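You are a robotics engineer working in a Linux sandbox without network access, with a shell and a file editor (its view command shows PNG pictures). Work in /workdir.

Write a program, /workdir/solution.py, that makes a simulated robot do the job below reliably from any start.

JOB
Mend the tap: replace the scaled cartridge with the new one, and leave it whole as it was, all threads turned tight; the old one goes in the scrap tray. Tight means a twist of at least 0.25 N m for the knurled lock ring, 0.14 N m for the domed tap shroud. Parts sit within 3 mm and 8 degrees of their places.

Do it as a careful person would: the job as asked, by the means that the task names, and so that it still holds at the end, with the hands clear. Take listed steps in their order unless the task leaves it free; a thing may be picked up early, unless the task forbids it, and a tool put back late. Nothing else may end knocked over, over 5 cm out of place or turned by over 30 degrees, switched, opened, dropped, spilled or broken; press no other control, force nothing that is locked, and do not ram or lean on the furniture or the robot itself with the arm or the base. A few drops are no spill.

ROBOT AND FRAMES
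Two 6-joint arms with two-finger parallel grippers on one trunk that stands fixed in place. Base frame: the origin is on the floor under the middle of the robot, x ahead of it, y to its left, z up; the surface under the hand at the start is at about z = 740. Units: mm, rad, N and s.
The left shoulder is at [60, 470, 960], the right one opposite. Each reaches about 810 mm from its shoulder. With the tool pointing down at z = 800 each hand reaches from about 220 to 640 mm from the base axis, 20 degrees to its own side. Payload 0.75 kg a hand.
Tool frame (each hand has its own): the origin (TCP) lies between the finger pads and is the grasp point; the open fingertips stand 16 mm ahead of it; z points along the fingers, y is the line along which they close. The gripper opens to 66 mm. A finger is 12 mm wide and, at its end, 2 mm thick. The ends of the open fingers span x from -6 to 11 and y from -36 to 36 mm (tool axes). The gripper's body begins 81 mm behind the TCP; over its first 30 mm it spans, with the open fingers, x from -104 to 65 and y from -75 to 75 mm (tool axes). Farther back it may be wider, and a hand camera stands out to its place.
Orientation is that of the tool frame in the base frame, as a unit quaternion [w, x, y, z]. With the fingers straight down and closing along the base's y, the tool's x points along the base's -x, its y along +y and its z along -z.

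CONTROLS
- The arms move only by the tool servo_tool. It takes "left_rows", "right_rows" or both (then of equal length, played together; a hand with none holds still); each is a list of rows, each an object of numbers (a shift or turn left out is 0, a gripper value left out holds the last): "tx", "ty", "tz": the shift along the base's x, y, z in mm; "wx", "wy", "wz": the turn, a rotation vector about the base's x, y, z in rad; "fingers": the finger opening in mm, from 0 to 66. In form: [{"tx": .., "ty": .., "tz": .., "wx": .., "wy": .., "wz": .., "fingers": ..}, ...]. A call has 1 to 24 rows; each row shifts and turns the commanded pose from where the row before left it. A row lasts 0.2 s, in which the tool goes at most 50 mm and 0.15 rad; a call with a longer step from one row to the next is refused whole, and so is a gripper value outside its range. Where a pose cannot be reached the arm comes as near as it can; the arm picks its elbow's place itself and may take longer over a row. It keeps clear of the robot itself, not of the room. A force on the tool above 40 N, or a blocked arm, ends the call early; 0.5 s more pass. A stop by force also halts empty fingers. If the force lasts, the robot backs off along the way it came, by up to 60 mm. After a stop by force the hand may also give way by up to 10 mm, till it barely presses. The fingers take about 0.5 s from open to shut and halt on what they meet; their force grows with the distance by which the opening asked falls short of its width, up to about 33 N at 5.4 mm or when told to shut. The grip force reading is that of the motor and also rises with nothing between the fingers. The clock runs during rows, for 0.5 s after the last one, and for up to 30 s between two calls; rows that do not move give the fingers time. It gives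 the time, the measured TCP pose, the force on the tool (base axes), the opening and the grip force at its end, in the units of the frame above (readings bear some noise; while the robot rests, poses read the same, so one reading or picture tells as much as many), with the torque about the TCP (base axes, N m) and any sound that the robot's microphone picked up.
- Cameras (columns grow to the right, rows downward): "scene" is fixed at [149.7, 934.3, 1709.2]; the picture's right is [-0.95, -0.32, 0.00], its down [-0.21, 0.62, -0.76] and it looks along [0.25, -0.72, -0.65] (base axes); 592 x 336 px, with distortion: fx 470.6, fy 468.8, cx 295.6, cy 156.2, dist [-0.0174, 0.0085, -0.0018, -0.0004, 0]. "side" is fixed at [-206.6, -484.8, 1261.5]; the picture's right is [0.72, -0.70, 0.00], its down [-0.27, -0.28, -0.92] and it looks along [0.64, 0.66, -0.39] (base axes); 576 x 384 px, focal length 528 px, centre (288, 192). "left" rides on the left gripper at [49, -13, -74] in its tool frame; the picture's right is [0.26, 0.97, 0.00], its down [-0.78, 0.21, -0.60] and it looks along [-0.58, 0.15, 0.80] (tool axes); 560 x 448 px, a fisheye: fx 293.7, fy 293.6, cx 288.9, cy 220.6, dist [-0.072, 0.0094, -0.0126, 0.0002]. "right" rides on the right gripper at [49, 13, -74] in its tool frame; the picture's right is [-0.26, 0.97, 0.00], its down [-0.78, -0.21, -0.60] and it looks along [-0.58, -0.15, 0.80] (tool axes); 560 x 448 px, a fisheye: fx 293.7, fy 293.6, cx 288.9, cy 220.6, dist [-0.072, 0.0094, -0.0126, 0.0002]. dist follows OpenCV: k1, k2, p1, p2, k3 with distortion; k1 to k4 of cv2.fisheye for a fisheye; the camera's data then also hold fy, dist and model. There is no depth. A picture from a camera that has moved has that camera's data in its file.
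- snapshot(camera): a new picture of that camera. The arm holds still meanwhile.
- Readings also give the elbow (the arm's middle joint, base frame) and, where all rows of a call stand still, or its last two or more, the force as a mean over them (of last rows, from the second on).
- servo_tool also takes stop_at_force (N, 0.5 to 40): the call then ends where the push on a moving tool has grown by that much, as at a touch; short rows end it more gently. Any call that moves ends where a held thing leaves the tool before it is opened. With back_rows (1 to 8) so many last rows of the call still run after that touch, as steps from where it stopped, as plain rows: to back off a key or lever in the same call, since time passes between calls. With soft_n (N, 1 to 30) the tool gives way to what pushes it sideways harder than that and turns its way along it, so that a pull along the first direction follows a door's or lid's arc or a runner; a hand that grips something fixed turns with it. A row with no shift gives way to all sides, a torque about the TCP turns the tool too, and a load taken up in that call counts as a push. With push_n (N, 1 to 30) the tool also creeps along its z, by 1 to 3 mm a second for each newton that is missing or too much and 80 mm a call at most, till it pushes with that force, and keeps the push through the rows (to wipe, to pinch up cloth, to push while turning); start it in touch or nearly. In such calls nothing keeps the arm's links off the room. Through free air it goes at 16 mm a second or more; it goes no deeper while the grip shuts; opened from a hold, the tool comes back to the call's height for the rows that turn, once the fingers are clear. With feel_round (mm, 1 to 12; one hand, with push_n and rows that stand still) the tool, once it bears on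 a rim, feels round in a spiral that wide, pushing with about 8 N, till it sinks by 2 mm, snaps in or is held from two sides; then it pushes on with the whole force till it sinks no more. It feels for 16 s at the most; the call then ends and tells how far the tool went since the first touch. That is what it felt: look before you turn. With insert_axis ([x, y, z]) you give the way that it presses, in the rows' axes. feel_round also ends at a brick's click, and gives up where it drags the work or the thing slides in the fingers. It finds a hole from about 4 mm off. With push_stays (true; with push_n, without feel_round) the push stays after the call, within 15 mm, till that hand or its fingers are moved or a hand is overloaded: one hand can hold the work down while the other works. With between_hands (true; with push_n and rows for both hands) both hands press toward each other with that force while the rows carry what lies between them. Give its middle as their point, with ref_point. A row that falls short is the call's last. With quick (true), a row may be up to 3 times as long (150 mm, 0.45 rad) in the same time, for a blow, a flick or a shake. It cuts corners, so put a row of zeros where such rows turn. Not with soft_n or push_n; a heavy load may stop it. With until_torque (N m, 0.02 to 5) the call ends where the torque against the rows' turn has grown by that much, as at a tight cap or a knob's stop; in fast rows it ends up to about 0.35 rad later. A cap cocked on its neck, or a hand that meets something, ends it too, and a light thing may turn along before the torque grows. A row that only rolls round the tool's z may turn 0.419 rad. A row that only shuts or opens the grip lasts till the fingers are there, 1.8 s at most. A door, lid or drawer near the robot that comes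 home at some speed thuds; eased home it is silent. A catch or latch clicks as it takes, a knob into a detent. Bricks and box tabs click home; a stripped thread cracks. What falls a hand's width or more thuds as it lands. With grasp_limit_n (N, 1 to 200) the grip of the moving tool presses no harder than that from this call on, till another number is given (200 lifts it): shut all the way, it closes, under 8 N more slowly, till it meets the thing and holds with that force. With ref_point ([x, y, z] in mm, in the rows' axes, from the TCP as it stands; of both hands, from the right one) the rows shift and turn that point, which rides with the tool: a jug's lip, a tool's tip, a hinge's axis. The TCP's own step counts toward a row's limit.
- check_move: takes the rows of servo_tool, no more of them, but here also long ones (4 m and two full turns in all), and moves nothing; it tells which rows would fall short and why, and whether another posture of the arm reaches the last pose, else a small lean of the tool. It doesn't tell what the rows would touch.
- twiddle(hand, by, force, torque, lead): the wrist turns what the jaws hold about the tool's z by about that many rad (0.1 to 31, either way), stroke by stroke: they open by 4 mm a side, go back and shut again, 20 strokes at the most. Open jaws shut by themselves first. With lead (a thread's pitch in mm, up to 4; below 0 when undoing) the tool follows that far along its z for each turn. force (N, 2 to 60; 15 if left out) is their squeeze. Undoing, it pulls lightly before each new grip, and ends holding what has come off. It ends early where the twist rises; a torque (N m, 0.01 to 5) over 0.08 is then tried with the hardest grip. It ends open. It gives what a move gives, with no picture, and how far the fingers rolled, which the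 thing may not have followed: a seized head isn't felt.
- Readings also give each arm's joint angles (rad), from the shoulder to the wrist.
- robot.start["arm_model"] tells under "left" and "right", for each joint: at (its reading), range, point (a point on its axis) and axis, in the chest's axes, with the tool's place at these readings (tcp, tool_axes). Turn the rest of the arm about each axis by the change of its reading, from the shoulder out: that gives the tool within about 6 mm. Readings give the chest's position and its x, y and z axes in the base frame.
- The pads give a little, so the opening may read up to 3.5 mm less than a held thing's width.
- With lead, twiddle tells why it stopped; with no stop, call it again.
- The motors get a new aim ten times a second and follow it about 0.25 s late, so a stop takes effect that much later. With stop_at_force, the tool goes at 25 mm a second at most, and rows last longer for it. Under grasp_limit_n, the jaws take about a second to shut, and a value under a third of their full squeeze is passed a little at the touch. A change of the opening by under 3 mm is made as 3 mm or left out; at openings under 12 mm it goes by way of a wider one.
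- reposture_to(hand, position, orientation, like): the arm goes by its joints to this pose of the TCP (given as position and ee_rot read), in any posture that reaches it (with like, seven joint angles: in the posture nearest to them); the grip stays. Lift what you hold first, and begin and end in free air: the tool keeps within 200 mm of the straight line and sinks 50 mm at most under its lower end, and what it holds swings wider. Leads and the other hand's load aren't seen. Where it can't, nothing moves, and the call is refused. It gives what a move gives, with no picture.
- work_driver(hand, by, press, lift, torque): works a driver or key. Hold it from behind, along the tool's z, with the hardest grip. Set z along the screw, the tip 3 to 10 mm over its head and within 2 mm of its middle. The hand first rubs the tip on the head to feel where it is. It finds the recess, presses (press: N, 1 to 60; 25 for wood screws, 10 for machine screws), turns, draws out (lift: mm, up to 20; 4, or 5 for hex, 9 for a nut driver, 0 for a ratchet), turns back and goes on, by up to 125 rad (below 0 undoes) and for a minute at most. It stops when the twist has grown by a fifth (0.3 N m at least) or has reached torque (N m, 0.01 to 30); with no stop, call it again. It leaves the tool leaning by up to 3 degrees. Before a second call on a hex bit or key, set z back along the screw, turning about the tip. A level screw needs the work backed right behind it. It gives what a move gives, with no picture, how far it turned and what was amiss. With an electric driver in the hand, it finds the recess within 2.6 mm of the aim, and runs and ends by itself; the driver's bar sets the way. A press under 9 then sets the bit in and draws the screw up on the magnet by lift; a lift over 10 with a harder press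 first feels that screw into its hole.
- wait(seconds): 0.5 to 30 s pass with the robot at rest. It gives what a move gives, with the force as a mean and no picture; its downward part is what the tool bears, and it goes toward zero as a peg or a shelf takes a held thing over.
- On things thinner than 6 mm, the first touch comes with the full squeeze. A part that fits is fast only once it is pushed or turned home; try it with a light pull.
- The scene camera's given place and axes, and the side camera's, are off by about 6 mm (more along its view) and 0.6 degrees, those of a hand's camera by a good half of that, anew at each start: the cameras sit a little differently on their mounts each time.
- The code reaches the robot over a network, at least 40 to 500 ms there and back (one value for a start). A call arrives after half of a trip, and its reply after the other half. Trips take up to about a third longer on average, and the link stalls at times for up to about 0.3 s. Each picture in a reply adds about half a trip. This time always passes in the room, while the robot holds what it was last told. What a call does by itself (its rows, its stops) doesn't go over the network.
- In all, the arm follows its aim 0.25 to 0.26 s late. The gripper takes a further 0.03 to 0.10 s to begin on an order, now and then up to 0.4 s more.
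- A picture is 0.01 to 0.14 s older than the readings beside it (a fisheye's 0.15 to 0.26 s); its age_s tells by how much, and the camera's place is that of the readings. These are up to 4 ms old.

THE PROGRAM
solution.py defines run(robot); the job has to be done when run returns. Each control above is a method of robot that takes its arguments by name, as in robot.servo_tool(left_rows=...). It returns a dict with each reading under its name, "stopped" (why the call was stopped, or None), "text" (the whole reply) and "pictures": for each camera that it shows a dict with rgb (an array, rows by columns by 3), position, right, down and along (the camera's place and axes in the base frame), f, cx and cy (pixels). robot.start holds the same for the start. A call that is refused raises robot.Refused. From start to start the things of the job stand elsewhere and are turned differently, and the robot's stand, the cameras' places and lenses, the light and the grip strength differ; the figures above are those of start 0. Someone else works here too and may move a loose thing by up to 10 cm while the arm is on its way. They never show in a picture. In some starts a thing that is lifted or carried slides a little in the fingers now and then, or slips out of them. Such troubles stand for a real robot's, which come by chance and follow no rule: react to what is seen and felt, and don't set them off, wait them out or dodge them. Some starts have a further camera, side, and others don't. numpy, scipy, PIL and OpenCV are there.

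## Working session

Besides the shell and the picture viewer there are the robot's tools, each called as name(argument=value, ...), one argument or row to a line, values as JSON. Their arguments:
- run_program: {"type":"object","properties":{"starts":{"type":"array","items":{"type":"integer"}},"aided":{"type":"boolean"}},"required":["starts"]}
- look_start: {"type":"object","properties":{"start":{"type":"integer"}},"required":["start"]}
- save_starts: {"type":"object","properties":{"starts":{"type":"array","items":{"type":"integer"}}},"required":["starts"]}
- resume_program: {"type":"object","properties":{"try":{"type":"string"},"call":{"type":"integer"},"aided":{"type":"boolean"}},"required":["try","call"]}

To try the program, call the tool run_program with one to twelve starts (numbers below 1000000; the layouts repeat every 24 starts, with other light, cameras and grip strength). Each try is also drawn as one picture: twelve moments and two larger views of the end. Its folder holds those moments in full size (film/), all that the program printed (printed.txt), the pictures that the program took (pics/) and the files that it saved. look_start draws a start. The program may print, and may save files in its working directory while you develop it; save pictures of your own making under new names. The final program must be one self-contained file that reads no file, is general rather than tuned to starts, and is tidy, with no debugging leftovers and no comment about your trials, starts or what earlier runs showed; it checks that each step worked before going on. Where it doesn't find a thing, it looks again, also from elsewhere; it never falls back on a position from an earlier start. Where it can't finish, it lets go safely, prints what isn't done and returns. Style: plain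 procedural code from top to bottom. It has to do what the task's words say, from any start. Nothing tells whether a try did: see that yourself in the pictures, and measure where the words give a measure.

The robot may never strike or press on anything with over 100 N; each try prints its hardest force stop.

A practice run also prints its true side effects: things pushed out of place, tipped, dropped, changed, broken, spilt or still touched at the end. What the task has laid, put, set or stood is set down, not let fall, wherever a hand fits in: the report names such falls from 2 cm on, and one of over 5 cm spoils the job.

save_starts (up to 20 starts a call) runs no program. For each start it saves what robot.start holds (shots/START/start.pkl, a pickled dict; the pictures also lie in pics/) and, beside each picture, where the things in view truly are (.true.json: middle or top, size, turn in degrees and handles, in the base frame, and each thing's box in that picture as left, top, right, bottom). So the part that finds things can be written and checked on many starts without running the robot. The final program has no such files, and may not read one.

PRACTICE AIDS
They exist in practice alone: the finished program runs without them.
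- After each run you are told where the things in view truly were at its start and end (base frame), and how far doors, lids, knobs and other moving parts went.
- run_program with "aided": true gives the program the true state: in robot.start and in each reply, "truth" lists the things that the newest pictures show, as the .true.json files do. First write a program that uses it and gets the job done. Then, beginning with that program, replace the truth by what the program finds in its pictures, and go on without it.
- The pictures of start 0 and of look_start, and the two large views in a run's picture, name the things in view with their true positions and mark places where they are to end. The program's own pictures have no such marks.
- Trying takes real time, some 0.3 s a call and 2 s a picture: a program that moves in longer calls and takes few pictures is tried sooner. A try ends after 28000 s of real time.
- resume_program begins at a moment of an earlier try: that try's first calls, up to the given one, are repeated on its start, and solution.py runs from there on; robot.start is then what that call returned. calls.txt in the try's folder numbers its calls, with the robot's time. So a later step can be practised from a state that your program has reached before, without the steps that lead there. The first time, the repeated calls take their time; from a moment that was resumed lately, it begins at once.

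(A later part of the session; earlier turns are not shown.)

```bash
cd /workdir; ls runs | tail -8; cat runs/026_start0/full.txt | cut -c1-200
```

```text
025_start0
025_start19
025_start22
025_start3
026_start0
026_start19
026_start22
026_start3
search(new cartridge) #41
 found_near(new cartridge, [294. 100. 779.]) #41
  fit found_near new cartridge v2 OK e 0.47 c 0.91 mid [293.   99.7 777.3] tilt 0.1 moved [-1.  -0.3 -1.7] | true d [ 0.1 -0.5  1.7] tilt 0 dyaw 1
CK s0 53
take_off(lever) #53
 draw_off(lever) #64
     ~#65 heard: pop
 set_down(left, [450. 560. 740.]) #67
  fit see_load lever v3 OK e 0.46 c 0.64 mid [447.3 560.8 774.1] tilt 1.1 moved [-0.2 -0.   0.6] | true d [-0.4 -0.6  0.9] tilt 0 dyaw -1
  fit locate lever v4 OK e 0.54 c 0.76 mid [447.4 561.1 752.5] tilt 0.0 moved [-1.4  0.   0. ] | true d [ 0.4  0.1 -0.5] tilt 0 dyaw -0
CK s1 79
take_off(shroud) #79
 unscrew(shroud) #79
 draw_off(shroud) #123
 set_down(left, [380. 300. 740.]) #126
  fit see_load shroud v5 OK e 0.46 c 0.27 mid [380.6 298.7 792.7] tilt 1.3 moved [0.8 0.2 0.2] | true d [0.  0.1 0.3] tilt 1
  fit locate shroud v6 OK e 0.64 c 0.49 mid [378.5 301.9 763.6] tilt 0.0 moved [-0.5  0.6  0. ] | true d [ 0.2 -0.1  0.4] tilt 0
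CK s2 137
take_off(hot limit ring) #137
 draw_off(hot limit ring) #145
 set_down(left, [480. 330. 740.]) #148
  fit see_load hot limit ring v7 OK e 0.53 c 0.69 mid [478.8 332.1 769.6] tilt 0.6 moved [-0.3  0.1  0.8] | true d [ 0.  -0.7  0.4] tilt 0
  fit locate hot limit ring v8 OK e 0.63 c 0.86 mid [479.6 329.3 744.5] tilt 0.0 moved [-1.2 -0.1  0. ] | true d [ 0.1  0.  -0.5] tilt 0
CK s3 161
take_off(lock ring) #161
 unscrew(lock ring) #161
 draw_off(lock ring) #211
 set_down(left, [310. 220. 740.]) #213
  fit see_load lock ring v9 OK e 0.60 c 0.98 mid [306.4 221.1 781.3] tilt 0.6 moved [-1.2  0.7 -1.1] | true d [-0.2  0.1 -0.3] tilt 1
  fit locate lock ring v10 OK e 0.72 c 0.97 mid [311.3 218.9 753.8] tilt 0.0 moved [-0.  -0.4 -0. ] | true d [-0.1 -0.7  0.2] tilt 0
CK s4 225
take_off(thrust washer) #225
 draw_off(thrust washer) #235
 set_down(left, [340. 400. 740.]) #238
  fit see_load thrust washer v11 OK e 0.60 c 0.64 mid [337.7 402.2 774.3] tilt 1.0 moved [-0.5  0.8  0.1] | true d [-0.6 -0.2  0.7] tilt 0
  fit locate thrust washer v12 OK e 0.75 c 0.87 mid [338.7 399.8 743. ] tilt 0.0 moved [0.  0.1 0. ] | true d [ 0.5  0.2 -0. ] tilt 0
CK s5 250
take_off(scaled cartridge) #250
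 draw_off(scaled cartridge) #258
 set_down(left, [350.   0. 740.]) #262
  fit see_load scaled cartridge v13 OK e 0.43 c 0.39 mid [348.7  -0.2 792.7] tilt 3.3 moved [ 0.2 -0.6 -1.3] | true d [ 0.2 -0.1  1.3] tilt 3 dyaw -0
  fit locate scaled cartridge v14 OK e 0.42 c 0.95 mid [346.7  -3.2 779. ] tilt 0.0 moved [-2.7 -2.  -0. ] | true d [ 0.2 -0.1  0. ] tilt 0 dyaw -2
CK s6 275
scrap(scaled cartridge) #275
 ferry(scaled cartridge, [[ 472. -144.  744.] [350.   0. 740.]]) #283
  pick_up(scaled cartridge, right lean 0.00 cost 0.0) #283
   fit locate scaled cartridge v17 OK e 0.48 c 0.94 mid [346.7  -3.9 779. ] tilt 0.0 moved [-0.1 -0.7  0. ] | true d [0.3 0.6 0. ] tilt 0 dyaw -4
  set_down(right, [ 472. -144.  744.]) #296
   fit see_load scaled cartridge v18 NO e 0.24 c 0.04 mid [ 471.4 -153.1  806.4] tilt 2.3 moved [-2.9 -2.1  0.8] | true d [ 3.1  2.  -1.4] tilt 1 dyaw -4
   fit locate scaled cartridge v19 OK e 0.38 c 0.94 mid [ 469.4 -144.3  783. ] tilt 0.0 moved [-2.8 -1.1 -0. ] | true d [1.1 0.2 0. ] tilt 0 dyaw -3
CK s7 309
put_on(new cartridge) #309
 take_off(new cartridge) #309
 found_near(new cartridge, [293. 100. 740.], 9) #309
  fit found_near new cartridge v22 OK e 0.47 c 0.90 mid [293.   99.7 777.4] tilt 0.1 moved [-0.1 -0.1 -1.6] | true d [ 0.2 -0.4  1.6] tilt 0 dyaw 0
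 pick_up(new cartridge, left lean 0.00 cost 0.3) #321
  fit locate new cartridge v23 OK e 0.51 c 0.91 mid [293.4  99.9 779. ] tilt 0.0 moved [ 0.5  0.3 -0. ] | true d [-0.3 -0.7  0. ] tilt 0 dyaw 2
 fit see_load new cartridge v24 OK e 0.36 c 0.49 mid [470.1 131.4 950.2] tilt 0.7 moved [ 0.9  0.1 -0.2] | true d [ 1.2  0.1 -0.2] tilt 0 dyaw 0
 fit see_load new cartridge v25 OK e 0.28 c 0.70 mid [465.  128.8 890.6] tilt 9.5 moved [ -3.3  -2.1 -10.3] | true d [ 4.3  2.6 10.4] tilt 1 dyaw -1
 sink(new cartridge, [478. 137. 890.], R) #358
  -> False z-seat 3.6
 draw_off(new cartridge) #366
 fit see_load new cartridge v26 NO e 0.26 c 0.57 mid [470.2 133.3 947.5] tilt 6.1 moved [ 1.9  1.3 -2.9] | true d [ 3.1  1.  14.5] tilt 5 dyaw -1
Trying again: the new cartridge cannot be made out in the hand.
free_hand(left) #374
 set_down(left, [440. 420. 740.]) #375
  fit see_load new cartridge v27 OK e 0.37 c 0.48 mid [443.8 423.6 809. ] tilt 10.4 moved [6.7 0.4 4.4] | true d [-1.4 -1.   7. ] tilt 5 dyaw 1
  fit locate new cartridge v28 OK e 0.47 c 0.87 mid [439.8 421.3 779. ] tilt 0.0 moved [ 2.6 -1.3 -0. ] | true d [0.5 0.2 0. ] tilt 0 dyaw 1
search(new cartridge) #387
 found_near(new cartridge, [440. 421. 779.]) #387
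  fit found_near new cartridge v31 OK e 0.49 c 0.89 mid [440.2 421.2 777.9] tilt 0.1 moved [ 0.4 -0.1 -1.1] | true d [0.1 0.4 1.1] tilt 0 dyaw 1
put_on(new cartridge) #397
 take_off(new cartridge) #397
 found_near(new cartridge, [440. 421. 740.], 9) #397
  fit found_near new cartridge v34 OK e 0.49 c 0.90 mid [440.2 421.2 777.7] tilt 0.1 moved [ 0.   0.  -1.3] | true d [0.1 0.3 1.3] tilt 0 dyaw 0
 pick_up(new cartridge, left lean 0.00 cost 0.3) #407
  fit locate new cartridge v35 OK e 0.52 c 0.92 mid [440.1 421.7 779. ] tilt 0.0 moved [-0.2  0.5  0. ] | true d [ 0.3 -0.1 -0. ] tilt 0 dyaw 1
 fit see_load new cartridge v36 NO e 0.28 c 0.52 mid [467.6 134.6 944.9] tilt 18.1 moved [-1.7  1.7 -5.4] | true d [ 3.7 -1.2  5.1] tilt 0 dyaw -2
Trying again: the new cartridge cannot be made out in the hand.
free_hand(left) #426
 draw_off(new cartridge) #427
 set_down(left, [440. 420. 740.]) #429
  fit see_load new cartridge v37 NO e 0.24 c 0.70 mid [438.7 423.6 786.3] tilt 11.6 moved [ -2.1   0.8 -15. ] | true d [ 2.9  0.6 14.7] tilt 0 dyaw -1
  fit locate new cartridge v38 OK e 0.50 c 0.91 mid [446.2 420.5 779. ] tilt 0.0 moved [2.5 1.2 0. ] | true d [ 0.4 -0.3 -0. ] tilt 0 dyaw -0
search(new cartridge) #442
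 found_near(new cartridge, [446. 420. 779.]) #442
  fit found_near new cartridge v41 OK e 0.46 c 0.91 mid [446.5 420.3 777.8] tilt 0.1 moved [ 0.3 -0.2 -1.2] | true d [ 0.1 -0.1  1.2] tilt 0 dyaw -3
put_on(new cartridge) #452
 take_off(new cartridge) #452
 found_near(new cartridge, [446. 420. 740.], 9) #452
  fit found_near new cartridge v44 OK e 0.49 c 0.91 mid [446.5 420.3 778.1] tilt 0.1 moved [-0.   0.  -0.9] | true d [ 0.1 -0.1  0.9] tilt 0 dyaw -1
 pick_up(new cartridge, left lean 0.00 cost 0.0) #462
  fit locate new cartridge v45 OK e 0.51 c 0.91 mid [446.2 420.4 779. ] tilt 0.0 moved [-0.2  0.   0. ] | true d [ 0.3 -0.1 -0. ] tilt 0 dyaw -0
 fit see_load new cartridge v46 OK e 0.37 c 0.50 mid [469.2 131.1 948.7] tilt 2.0 moved [ 1.2 -0.2 -1.1] | true d [0.1 0.3 0.3] tilt 0 dyaw 1
 fit see_load new cartridge v47 OK e 0.41 c 0.60 mid [469.3 131.5 901. ] tilt 1.1 moved [-0.7  0.6  0.2] | true d [-0.  -0.1  0. ] tilt 2 dyaw -0
 sink(new cartridge, [470. 130. 881.], R) #497
  -> False z-seat 27.0
 draw_off(new cartridge) #498
 fit see_load new cartridge v48 OK e 0.36 c 0.50 mid [470.  131.8 951.1] tilt 0.9 moved [ 0.9 -0.6 -0.1] | true d [-0.7  0.6  0.9] tilt 1 dyaw 0
 fit see_load new cartridge v49 NO e 0.27 c 0.67 mid [464.7 133.9 888.9] tilt 8.6 moved [ -4.2   2.5 -11.7] | true d [ 3.6 -2.5 12.1] tilt 2 dyaw 1
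Trying again: the new cartridge cannot be made out in the hand.
free_hand(left) #514
 draw_off(new cartridge) #515
 set_down(left, [440. 420. 740.]) #517
  fit see_load new cartridge v50 OK e 0.45 c 0.54 mid [437.5 421.6 802.2] tilt 2.2 moved [-0.9  0.2  0.4] | true d [ 0.1 -0.3  0.8] tilt 2 dyaw -1
  fit locate new cartridge v51 OK e 0.54 c 0.91 mid [436.  418.9 779. ] tilt 0.0 moved [-0.7 -0.8 -0. ] | true d [0.6 0.4 0. ] tilt 0 dyaw -1
search(new cartridge) #527
 found_near(new cartridge, [436. 419. 779.]) #527
  fit found_near new cartridge v54 OK e 0.50 c 0.91 mid [436.2 418.7 777.9] tilt 0.1 moved [ 0.2 -0.1 -1.1] | true d [0.4 0.5 1.1] tilt 0 dyaw 1
put_on(new cartridge) #537
 take_off(new cartridge) #537
 found_near(new cartridge, [436. 419. 740.], 9) #537
  fit found_near new cartridge v57 OK e 0.47 c 0.91 mid [436.2 418.8 777.9] tilt 0.1 moved [ 0.   0.1 -1.1] | true d [0.3 0.4 1.1] tilt 0 dyaw 0
 pick_up(new cartridge, left lean 0.00 cost 0.0) #547
  fit locate new cartridge v58 OK e 0.50 c 0.91 mid [435.8 418.9 779. ] tilt 0.0 moved [-0.5  0.1 -0. ] | true d [0.8 0.3 0. ] tilt 0 dyaw 0
 fit see_load new cartridge v59 NO e 0.26 c 0.53 mid [465.7 134.5 947.1] tilt 18.7 moved [-3.1  2.2 -4.5] | true d [ 3.6 -2.1  3.9] tilt 1 dyaw -3
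Trying again: the new cartridge cannot be made out in the hand.
free_hand(left) #563
 draw_off(new cartridge) #564
 set_down(left, [440. 420. 740.]) #566
  fit see_load new cartridge v60 OK e 0.44 c 0.52 mid [436.7 423.4 801.4] tilt 0.2 moved [-0.3  0.6 -1.1] | true d [-0.1 -0.1  0.6] tilt 1 dyaw 0
  fit locate new cartridge v61 OK e 0.51 c 0.90 mid [440.6 419.1 779. ] tilt 0.0 moved [-0.6  0.1  0. ] | true d [ 0.9  0.1 -0. ] tilt 0 dyaw -1
search(new cartridge) #576
 found_near(new cartridge, [441. 419. 779.]) #576
  fit found_near new cartridge v64 OK e 0.51 c 0.90 mid [440.9 419.  777.9] tilt 0.0 moved [ 0.3 -0.1 -1.1] | true d [0.6 0.2 1.1] tilt 0 dyaw -0
put_on(new cartridge) #586
 take_off(new cartridge) #586
 found_near(new cartridge, [441. 419. 740.], 9) #586
  fit found_near new cartridge v67 OK e 0.50 c 0.90 mid [441.  418.9 777.9] tilt 0.0 moved [ 0.  -0.1 -1.1] | true d [0.6 0.3 1.1] tilt 0 dyaw 0
 pick_up(new cartridge, left lean 0.00 cost 0.0) #596
  fit locate new cartridge v68 OK e 0.51 c 0.91 mid [440.4 419.  779. ] tilt 0.0 moved [-0.6  0.1  0. ] | true d [ 1.2  0.2 -0. ] tilt 0 dyaw 0
 fit see_load new cartridge v69 NO e 0.27 c 0.60 mid [467.1 133.4 943.3] tilt 17.3 moved [-1.2  1.3 -7.2] | true d [ 3.2 -2.   6.7] tilt 1 dyaw -2
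Trying again: the new cartridge cannot be made out in the hand.
free_hand(left) #612
 draw_off(new cartridge) #613
 set_down(left, [440. 420. 740.]) #615
  fit see_load new cartridge v70 OK e 0.43 c 0.52 mid [440.3 425.7 799.5] tilt 0.4 moved [ 0.9  0.4 -0.2] | true d [0.3 0.5 0.5] tilt 1 dyaw 1
  fit locate new cartridge v71 OK e 0.51 c 0.90 mid [440.8 420.5 779. ] tilt 0.0 moved [ 0.1  0.9 -0. ] | true d [ 0.7 -0.3  0. ] tilt 0 dyaw 1
search(new cartridge) #627
 found_near(new cartridge, [441. 420. 779.]) #627
  fit found_near new cartridge v74 OK e 0.49 c 0.91 mid [441.2 420.5 777.8] tilt 0.1 moved [ 0.3 -0.  -1.2] | true d [ 0.4 -0.3  1.2] tilt 0 dyaw -1
put_on(new cartridge) #637
 take_off(new cartridge) #637
 found_near(new cartridge, [441. 420. 740.], 9) #637
  fit found_near new cartridge v77 OK e 0.49 c 0.90 mid [441.3 420.5 777.9] tilt 0.1 moved [ 0.1 -0.  -1.1] | true d [ 0.3 -0.3  1.1] tilt 0 dyaw 1
 pick_up(new cartridge, left lean 0.00 cost 0.0) #647
  fit locate new cartridge v78 OK e 0.53 c 0.90 mid [440.9 420.6 779. ] tilt 0.0 moved [-0.4  0.1 -0. ] | true d [ 0.6 -0.3  0. ] tilt 0 dyaw -0
 fit see_load new cartridge v79 NO e 0.24 c 0.65 mid [468.4 134.3 938.6] tilt 12.7 moved [ -1.6   1.8 -13.3] | true d [ 2.9 -1.9 13.4] tilt 1 dyaw -1
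Trying again: the new cartridge cannot be made out in the hand.
free_hand(left) #663
 draw_off(new cartridge) #664
 set_down(left, [440. 420. 740.]) #666
  fit see_load new cartridge v80 NO e 0.23 c 0.59 mid [431.1 425.6 794.3] tilt 10.7 moved [-4.8  1.  -7.9] | true d [ 5.5 -0.3  7.7] tilt 1 dyaw -1
  fit locate new cartridge v81 OK e 0.53 c 0.91 mid [439.4 418.9 779. ] tilt 0.0 moved [0.3 0.1 0. ] | true d [ 0.2  0.3 -0. ] tilt 0 dyaw -1
search(new cartridge) #679
 found_near(new cartridge, [439. 419. 779.]) #679
  fit found_near new cartridge v84 OK e 0.47 c 0.92 mid [439.7 418.9 777.7] tilt 0.1 moved [ 0.3 -0.  -1.3] | true d [-0.1  0.3  1.3] tilt 0 dyaw -1
put_on(new cartridge) #689
 take_off(new cartridge) #689
 found_near(new cartridge, [440. 419. 740.], 9) #689
  fit found_near new cartridge v87 OK e 0.49 c 0.90 mid [439.7 418.9 777.8] tilt 0.1 moved [ 0.   0.  -1.2] | true d [-0.1  0.3  1.2] tilt 0 dyaw -1
 pick_up(new cartridge, left lean 0.00 cost 0.0) #699
  fit locate new cartridge v88 OK e 0.54 c 0.90 mid [439.3 419.  779. ] tilt 0.0 moved [-0.4  0.1  0. ] | true d [ 0.2  0.2 -0. ] tilt 0 dyaw -0
 fit see_load new cartridge v89 OK e 0.36 c 0.50 mid [469.7 130.6 949.1] tilt 1.9 moved [ 0.5 -0.8 -1.4] | true d [-0.4 -0.2  0.9] tilt 1 dyaw 1
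 fit see_load new cartridge v90 OK e 0.29 c 0.66 mid [465.  133.9 888.5] tilt 8.5 moved [ -4.    2.3 -12. ] | true d [ 3.3 -2.5 12.5] tilt 1 dyaw 1
 sink(new cartridge, [476. 126. 893.], R) #734
  -> False z-seat 4.2
 draw_off(new cartridge) #742
 fit see_load new cartridge v91 OK e 0.41 c 0.57 mid [469.8 131.6 959.7] tilt 7.5 moved [ 2.2 -1.  14.8] | true d [ 0.5 -1.1  0.3] tilt 8 dyaw -0
 fit see_load new cartridge v92 OK e 0.42 c 0.56 mid [468.5 131.3 900.5] tilt 0.1 moved [-0.4 -0.  -0.4] | true d [-0.2  0.2  0.5] tilt 0 dyaw -0
 sink(new cartridge, [472. 129. 879.], R) #763
  -> True z-seat -0.8
 fit found_on_tap new cartridge v95 OK e 0.45 c 0.84 mid [469.  130.9 864. ] tilt 0.2 moved [ 0.2 -0.5 -1. ] | true d [0.3 0.5 1. ] tilt 0 dyaw -0
CK s8 780
put_on(thrust washer) #780
 take_off(thrust washer) #780
 pick_up(thrust washer, left lean 0.00 cost 0.0) #780
  fit locate thrust washer v96 OK e 0.72 c 0.83 mid [338.6 399.9 743. ] tilt 0.0 moved [-0.  0.  0.] | true d [ 0.5  0.2 -0. ] tilt 0
 fit see_load thrust washer v97 OK e 0.48 c 0.45 mid [468.3 131.7 914.7] tilt 2.6 moved [-0.5  0.5 -1.4] | true d [-0.5 -0.3  0.3] tilt 1
 fit see_load thrust washer v98 OK e 0.43 c 0.28 mid [469.3 131.6 890.5] tilt 7.4 moved [ 0.2 -0.2 -0.5] | true d [-0.5 -0.2  1.5] tilt 4
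 sink(thrust washer, [472. 131. 880.], R) #810
  -> True z-seat -2.4
 fit found_on_tap thrust washer v101 OK e 0.40 c 0.43 mid [468.7 131.4 865.6] tilt 1.9 moved [-0.1  0.   0.6] | true d [ 0.1 -0.  -0.6] tilt 0
CK s9 827
put_on(lock ring) #827
 take_off(lock ring) #827
 pick_up(lock ring, left lean 0.00 cost 0.1) #827
  fit locate lock ring v102 OK e 0.70 c 0.98 mid [311.2 218.9 753.9] tilt 0.0 moved [-0.2  0.   0. ] | true d [ 0.1 -0.7  0.1] tilt 0
 fit see_load lock ring v103 OK e 0.54 c 0.95 mid [468.6 132.7 926.5] tilt 0.6 moved [0.2 1.  0.7] | true d [ 0.2 -0.3 -0.5] tilt 0
 fit see_load lock ring v104 OK e 0.49 c 0.91 mid [468.6 131.3 886.8] tilt 0.5 moved [-0.1  0.1 -0.5] | true d [ 0.1  0.1 -0.8] tilt 1
 sink(lock ring, [468. 131. 865.], R) #846
  -> False z-seat 14.0
 draw_off(lock ring) #849
 fit see_load lock ring v105 OK e 0.57 c 0.97 mid [468.7 130.3 926.3] tilt 0.8 moved [-0.5 -0.3  1.1] | true d [ 0.   0.1 -0.3] tilt 2
 fit see_load lock ring v106 OK e 0.50 c 0.92 mid [468.4 131.4 887.8] tilt 0.2 moved [-0.3  0.5 -0. ] | true d [ 0.4  0.  -0.8] tilt 0
 sink(lock ring, [469. 131. 864.], R) #862
  -> True z-seat 4.5
 screw_on(lock ring) #867
 fit found_on_tap lock ring v109 OK e 0.46 c 0.84 mid [468.7 131.1 858.8] tilt 0.6 moved [-0.1 -0.3  0.4] | true d [ 0.1  0.3 -0.8] tilt 0
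CK s10 934
put_on(hot limit ring) #934
 take_off(hot limit ring) #934
 pick_up(hot limit ring, left lean 0.00 cost 0.2) #934
  fit locate hot limit ring v110 OK e 0.60 c 0.83 mid [479.6 329.1 744.5] tilt 0.0 moved [-0.  -0.2  0. ] | true d [ 0.2  0.2 -0.5] tilt 0
 fit see_load hot limit ring v111 OK e 0.48 c 0.68 mid [468.9 133.8 914.3] tilt 0.7 moved [-0.   1.5 -0.5] | true d [-0.1 -0.4 -0.3] tilt 1
 fit see_load hot limit ring v112 OK e 0.42 c 0.59 mid [468.7 131.5 893.4] tilt 0.4 moved [0.1 0.1 0.2] | true d [ 0.1 -0.1 -0.4] tilt 2
 sink(hot limit ring, [471. 131. 889.], R) #962
  -> True z-seat -0.3
 fit found_on_tap hot limit ring v115 OK e 0.44 c 0.52 mid [469.2 130.5 877.5] tilt 0.8 moved [ 0.4 -0.9  1. ] | true d [ 0.6 -0.1 -1.5] tilt 0
CK s11 979
put_on(shroud) #979
 take_off(shroud) #979
 pick_up(shroud, left lean 0.00 cost 0.0) #979
  fit locate shroud v116 OK e 0.64 c 0.49 mid [378.5 301.9 763.6] tilt 0.0 moved [ 0. -0.  0.] | true d [ 0.2 -0.   0.4] tilt 0
 fit see_load shroud v117 OK e 0.50 c 0.29 mid [469.1 130.5 937.4] tilt 0.3 moved [-0.6  0.2  0.2] | true d [ 0.7 -0.1 -0.4] tilt 0
 fit see_load shroud v118 NO e 0.44 c 0.23 mid [468.9 131.3 901.2] tilt 0.8 moved [ 0.1 -0.1 -0.2] | true d [-0.1  0.1 -0.2] tilt 1
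Trying again: the shroud cannot be made out in the hand.
free_hand(left) #1007
 draw_off(shroud) #1008
 set_down(left, [380. 300. 740.]) #1010
  fit see_load shroud v119 OK e 0.45 c 0.27 mid [379.9 305.7 791. ] tilt 0.4 moved [-0.4 -0.1  0. ] | true d [-0.2 -0.9 -0. ] tilt 0
  fit locate shroud v120 OK e 0.65 c 0.49 mid [380.6 300.2 763.6] tilt 0.0 moved [-0.7  0.4  0. ] | true d [ 0.  -0.3  0.4] tilt 0
search(shroud) #1023
 found_near(shroud, [381. 300. 764.]) #1023
  fit found_near shroud v123 OK e 0.65 c 0.56 mid [380.6 300.1 763.6] tilt 0.1 moved [ 0.  -0.1 -0. ] | true d [ 0.  -0.2  0.4] tilt 0
put_on(shroud) #1033
 take_off(shroud) #1033
 pick_up(shroud, left lean 0.00 cost 0.0) #1033
  fit locate shroud v124 OK e 0.63 c 0.48 mid [380.6 300.2 763.6] tilt 0.0 moved [-0.   0.2  0. ] | true d [ 0.  -0.4  0.4] tilt 0
 fit see_load shroud v125 OK e 0.49 c 0.28 mid [469.  131.9 935.1] tilt 0.7 moved [-0.1  0.5 -0.1] | true d [ 0.8 -0.5 -0.1] tilt 0
 fit see_load shroud v126 NO e 0.46 c 0.23 mid [469.2 131.1 898.8] tilt 0.4 moved [-0.1  0.1 -0. ] | true d [ 0.6 -0.7 -0.8] tilt 0
Trying again: the shroud cannot be made out in the hand.
free_hand(left) #1060
 draw_off(shroud) #1061
 set_down(left, [380. 300. 740.]) #1063
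  fit see_load shroud v127 OK e 0.45 c 0.28 mid [375.7 305.3 787.9] tilt 0.7 moved [-0.2  0.1 -0.1] | true d [-0.  -0.5  0.1] tilt 1
  fit locate shroud v128 OK e 0.65 c 0.55 mid [377.2 299.1 763.6] tilt 0.0 moved [-1.6 -0.3  0. ] | true d [ 0.5 -0.2  0.4] tilt 0
search(shroud) #1076
 found_near(shroud, [377. 299. 764.]) #1076
  fit found_near shroud v131 OK e 0.65 c 0.57 mid [377.2 299.  763.7] tilt 0.0 moved [ 0.  -0.1  0.1] | true d [ 0.4 -0.1  0.3] tilt 0
put_on(shroud) #1086
 take_off(shroud) #1086
 pick_up(shroud, left lean 0.00 cost 0.0) #1086
  fit locate shroud v132 OK e 0.61 c 0.46 mid [377.1 299.1 763.6] tilt 0.0 moved [-0.   0.1  0. ] | true d [ 0.5 -0.2  0.4] tilt 0
 fit see_load shroud v133 OK e 0.49 c 0.29 mid [470.4 131.3 935.2] tilt 0.5 moved [ 1.  -0.2  0.4] | true d [ 0.4 -0.9 -0.2] tilt 0
 fit see_load shroud v134 NO e 0.46 c 0.24 mid [468.9 132.1 899.5] tilt 0.3 moved [ 0.1  0.5 -0.3] | true d [ 0.9 -0.7 -0.5] tilt 0
Trying again: the shroud cannot be made out in the hand.
free_hand(left) #1115
 draw_off(shroud) #1116
 set_down(left, [380. 300. 740.]) #1118
  fit see_load shroud v135 OK e 0.45 c 0.26 mid [374.8 301.2 782.4] tilt 0.7 moved [ 0.1  0.3 -0.2] | true d [-0.1 -0.3 -0.4] tilt 1
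  fit locate shroud v136 OK e 0.66 c 0.51 mid [381.3 299.8 763.6] tilt 0.0 moved [ 0.7 -0.3  0. ] | true d [0.3 0.1 0.4] tilt 0
search(shroud) #1132
 found_near(shroud, [381. 300. 764.]) #1132
  fit found_near shroud v139 OK e 0.65 c 0.57 mid [381.3 299.6 763.7] tilt 0.0 moved [ 0.  -0.1  0.1] | true d [0.3 0.2 0.3] tilt 0
put_on(shroud) #1142
 take_off(shroud) #1142
 pick_up(shroud, left lean 0.00 cost 0.0) #1142
  fit locate shroud v140 OK e 0.62 c 0.47 mid [381.4 299.8 763.6] tilt 0.0 moved [0.  0.2 0. ] | true d [0.3 0.  0.4] tilt 0
 fit see_load shroud v141 OK e 0.48 c 0.31 mid [468.7 132.4 936.2] tilt 0.6 moved [0.1 0.3 0.1] | true d [ 0.1 -1.  -0.2] tilt 1
 fit see_load shroud v142 NO e 0.45 c 0.24 mid [469.5 132.  900.6] tilt 0.9 moved [ 0.2 -0.3 -0.1] | true d [ 0.2 -0.6 -0.6] tilt 1
Trying again: the shroud cannot be made out in the hand.
free_hand(left) #1172
 draw_off(shroud) #1173
 set_down(left, [380. 300. 740.]) #1175
  fit see_load shroud v143 OK e 0.45 c 0.27 mid [376.8 301.  787.2] tilt 0.4 moved [-0.6 -0.2 -0.1] | true d [-0.2 -0.1 -0.2] tilt 0
  fit locate shroud v144 OK e 0.66 c 0.49 mid [383.5 299.3 763.6] tilt 0.0 moved [ 1.7 -0.7  0. ] | true d [ 0.1 -0.5  0.4] tilt 0
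search(shroud) #1187
 found_near(shroud, [384. 299. 764.]) #1187
  fit found_near shroud v147 OK e 0.66 c 0.57 mid [383.5 299.2 763.8] tilt 0.2 moved [-0.  -0.1  0.2] | true d [ 0.1 -0.3  0.2] tilt 0
put_on(shroud) #1197
 take_off(shroud) #1197
 pick_up(shroud, left lean 0.00 cost 0.0) #1197
  fit locate shroud v148 OK e 0.62 c 0.44 mid [383.5 299.3 763.6] tilt 0.0 moved [-0.1  0.1  0. ] | true d [ 0.2 -0.5  0.4] tilt 0
 fit see_load shroud v149 OK e 0.49 c 0.29 mid [470.2 131.6 936.3] tilt 0.5 moved [0.6 0.3 0.2] | true d [ 0.6 -0.2 -0.3] tilt 0
 fit see_load shroud v150 NO e 0.47 c 0.23 mid [468.9 131.5 900.5] tilt 0.9 moved [0.1 0.2 0.1] | true d [ 0.9 -1.1 -0.5] tilt 1
Trying again: the shroud cannot be made out in the hand.
free_hand(left) #1222
 draw_off(shroud) #1223
 set_down(left, [380. 300. 740.]) #1225
  fit see_load shroud v151 OK e 0.44 c 0.28 mid [377.6 302.7 790.3] tilt 0.8 moved [-0.5 -0.2  0.2] | true d [ 0.1 -0.8 -0.3] tilt 1
  fit locate shroud v152 OK e 0.65 c 0.53 mid [379.2 300.3 763.6] tilt 0.0 moved [-0.1 -0.   0. ] | true d [ 0.4 -0.4  0.4] tilt 0
search(shroud) #1236
 found_near(shroud, [379. 300. 764.]) #1236
  fit found_near shroud v155 OK e 0.66 c 0.58 mid [379.2 300.2 763.8] tilt 0.1 moved [ 0.  -0.1  0.2] | true d [ 0.4 -0.3  0.2] tilt 0
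put_on(shroud) #1246
 take_off(shroud) #1246
 pick_up(shroud, left lean 0.00 cost 0.0) #1246
  fit locate shroud v156 OK e 0.64 c 0.48 mid [379.1 300.3 763.6] tilt 0.0 moved [-0.1  0.2  0. ] | true d [ 0.5 -0.5  0.4] tilt 0
 fit see_load shroud v157 OK e 0.50 c 0.30 mid [469.5 131.5 934.6] tilt 0.3 moved [0.4 0.7 0. ] | true d [ 1.3 -0.1 -0.6] tilt 0
 fit see_load shroud v158 NO e 0.47 c 0.24 mid [469.5 130.8 902. ] tilt 0.4 moved [ 0.3 -0.  -0. ] | true d [ 0.3 -0.4 -1. ] tilt 0
Trying again: the shroud cannot be made out in the hand.
free_hand(left) #1270
 draw_off(shroud) #1271
 set_down(left, [380. 300. 740.]) #1273
  fit see_load shroud v159 OK e 0.45 c 0.28 mid [377.5 302.9 784.2] tilt 0.3 moved [ 0.2 -0.2 -0. ] | true d [ 0.2 -0.1 -0.2] tilt 0
  fit locate shroud v160 OK e 0.65 c 0.51 mid [380.5 296.4 763.6] tilt 0.0 moved [-0.4 -1.   0. ] | true d [ 0.1 -0.5  0.4] tilt 0
search(shroud) #1285
 found_near(shroud, [381. 296. 764.]) #1285
  fit found_near shroud v163 OK e 0.66 c 0.57 mid [380.5 296.2 763.7] tilt 0.1 moved [ 0.  -0.1  0.1] | true d [ 0.1 -0.4  0.3] tilt 0
put_on(shroud) #1295
 take_off(shroud) #1295
 pick_up(shroud, left lean 0.00 cost 0.0) #1295
  fit locate shroud v164 OK e 0.62 c 0.47 mid [380.5 296.4 763.6] tilt 0.0 moved [-0.1  0.2  0. ] | true d [ 0.1 -0.6  0.4] tilt 0
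 fit see_load shroud v165 OK e 0.51 c 0.31 mid [468.  132.9 934.9] tilt 0.3 moved [-0.3  0.9  0.2] | true d [ 0.8 -0.5 -0.9] tilt 1
 fit see_load shroud v166 NO e 0.48 c 0.24 mid [469.  131.8 899.3] tilt 0.5 moved [ 0.4 -0.  -0.1] | true d [-0.2 -0.4 -0.3] tilt 0
Trying again: the shroud cannot be made out in the hand.
Giving up: the shroud cannot be made out in the hand.
free_hand(left) #1321
 draw_off(shroud) #1322
 set_down(left, [380. 300. 740.]) #1324
  fit see_load shroud v167 OK e 0.44 c 0.27 mid [375.2 301.3 787.2] tilt 0.7 moved [-0.1  0.3 -0.1] | true d [ 0.4 -0.4 -0.2] tilt 0
  fit locate shroud v168 OK e 0.66 c 0.52 mid [378.3 298.9 763.6] tilt 0.0 moved [-1.2  0.6 -0. ] | true d [ 0.3 -0.1  0.4] tilt 0
cpu 192 calls 1338 views 169
```

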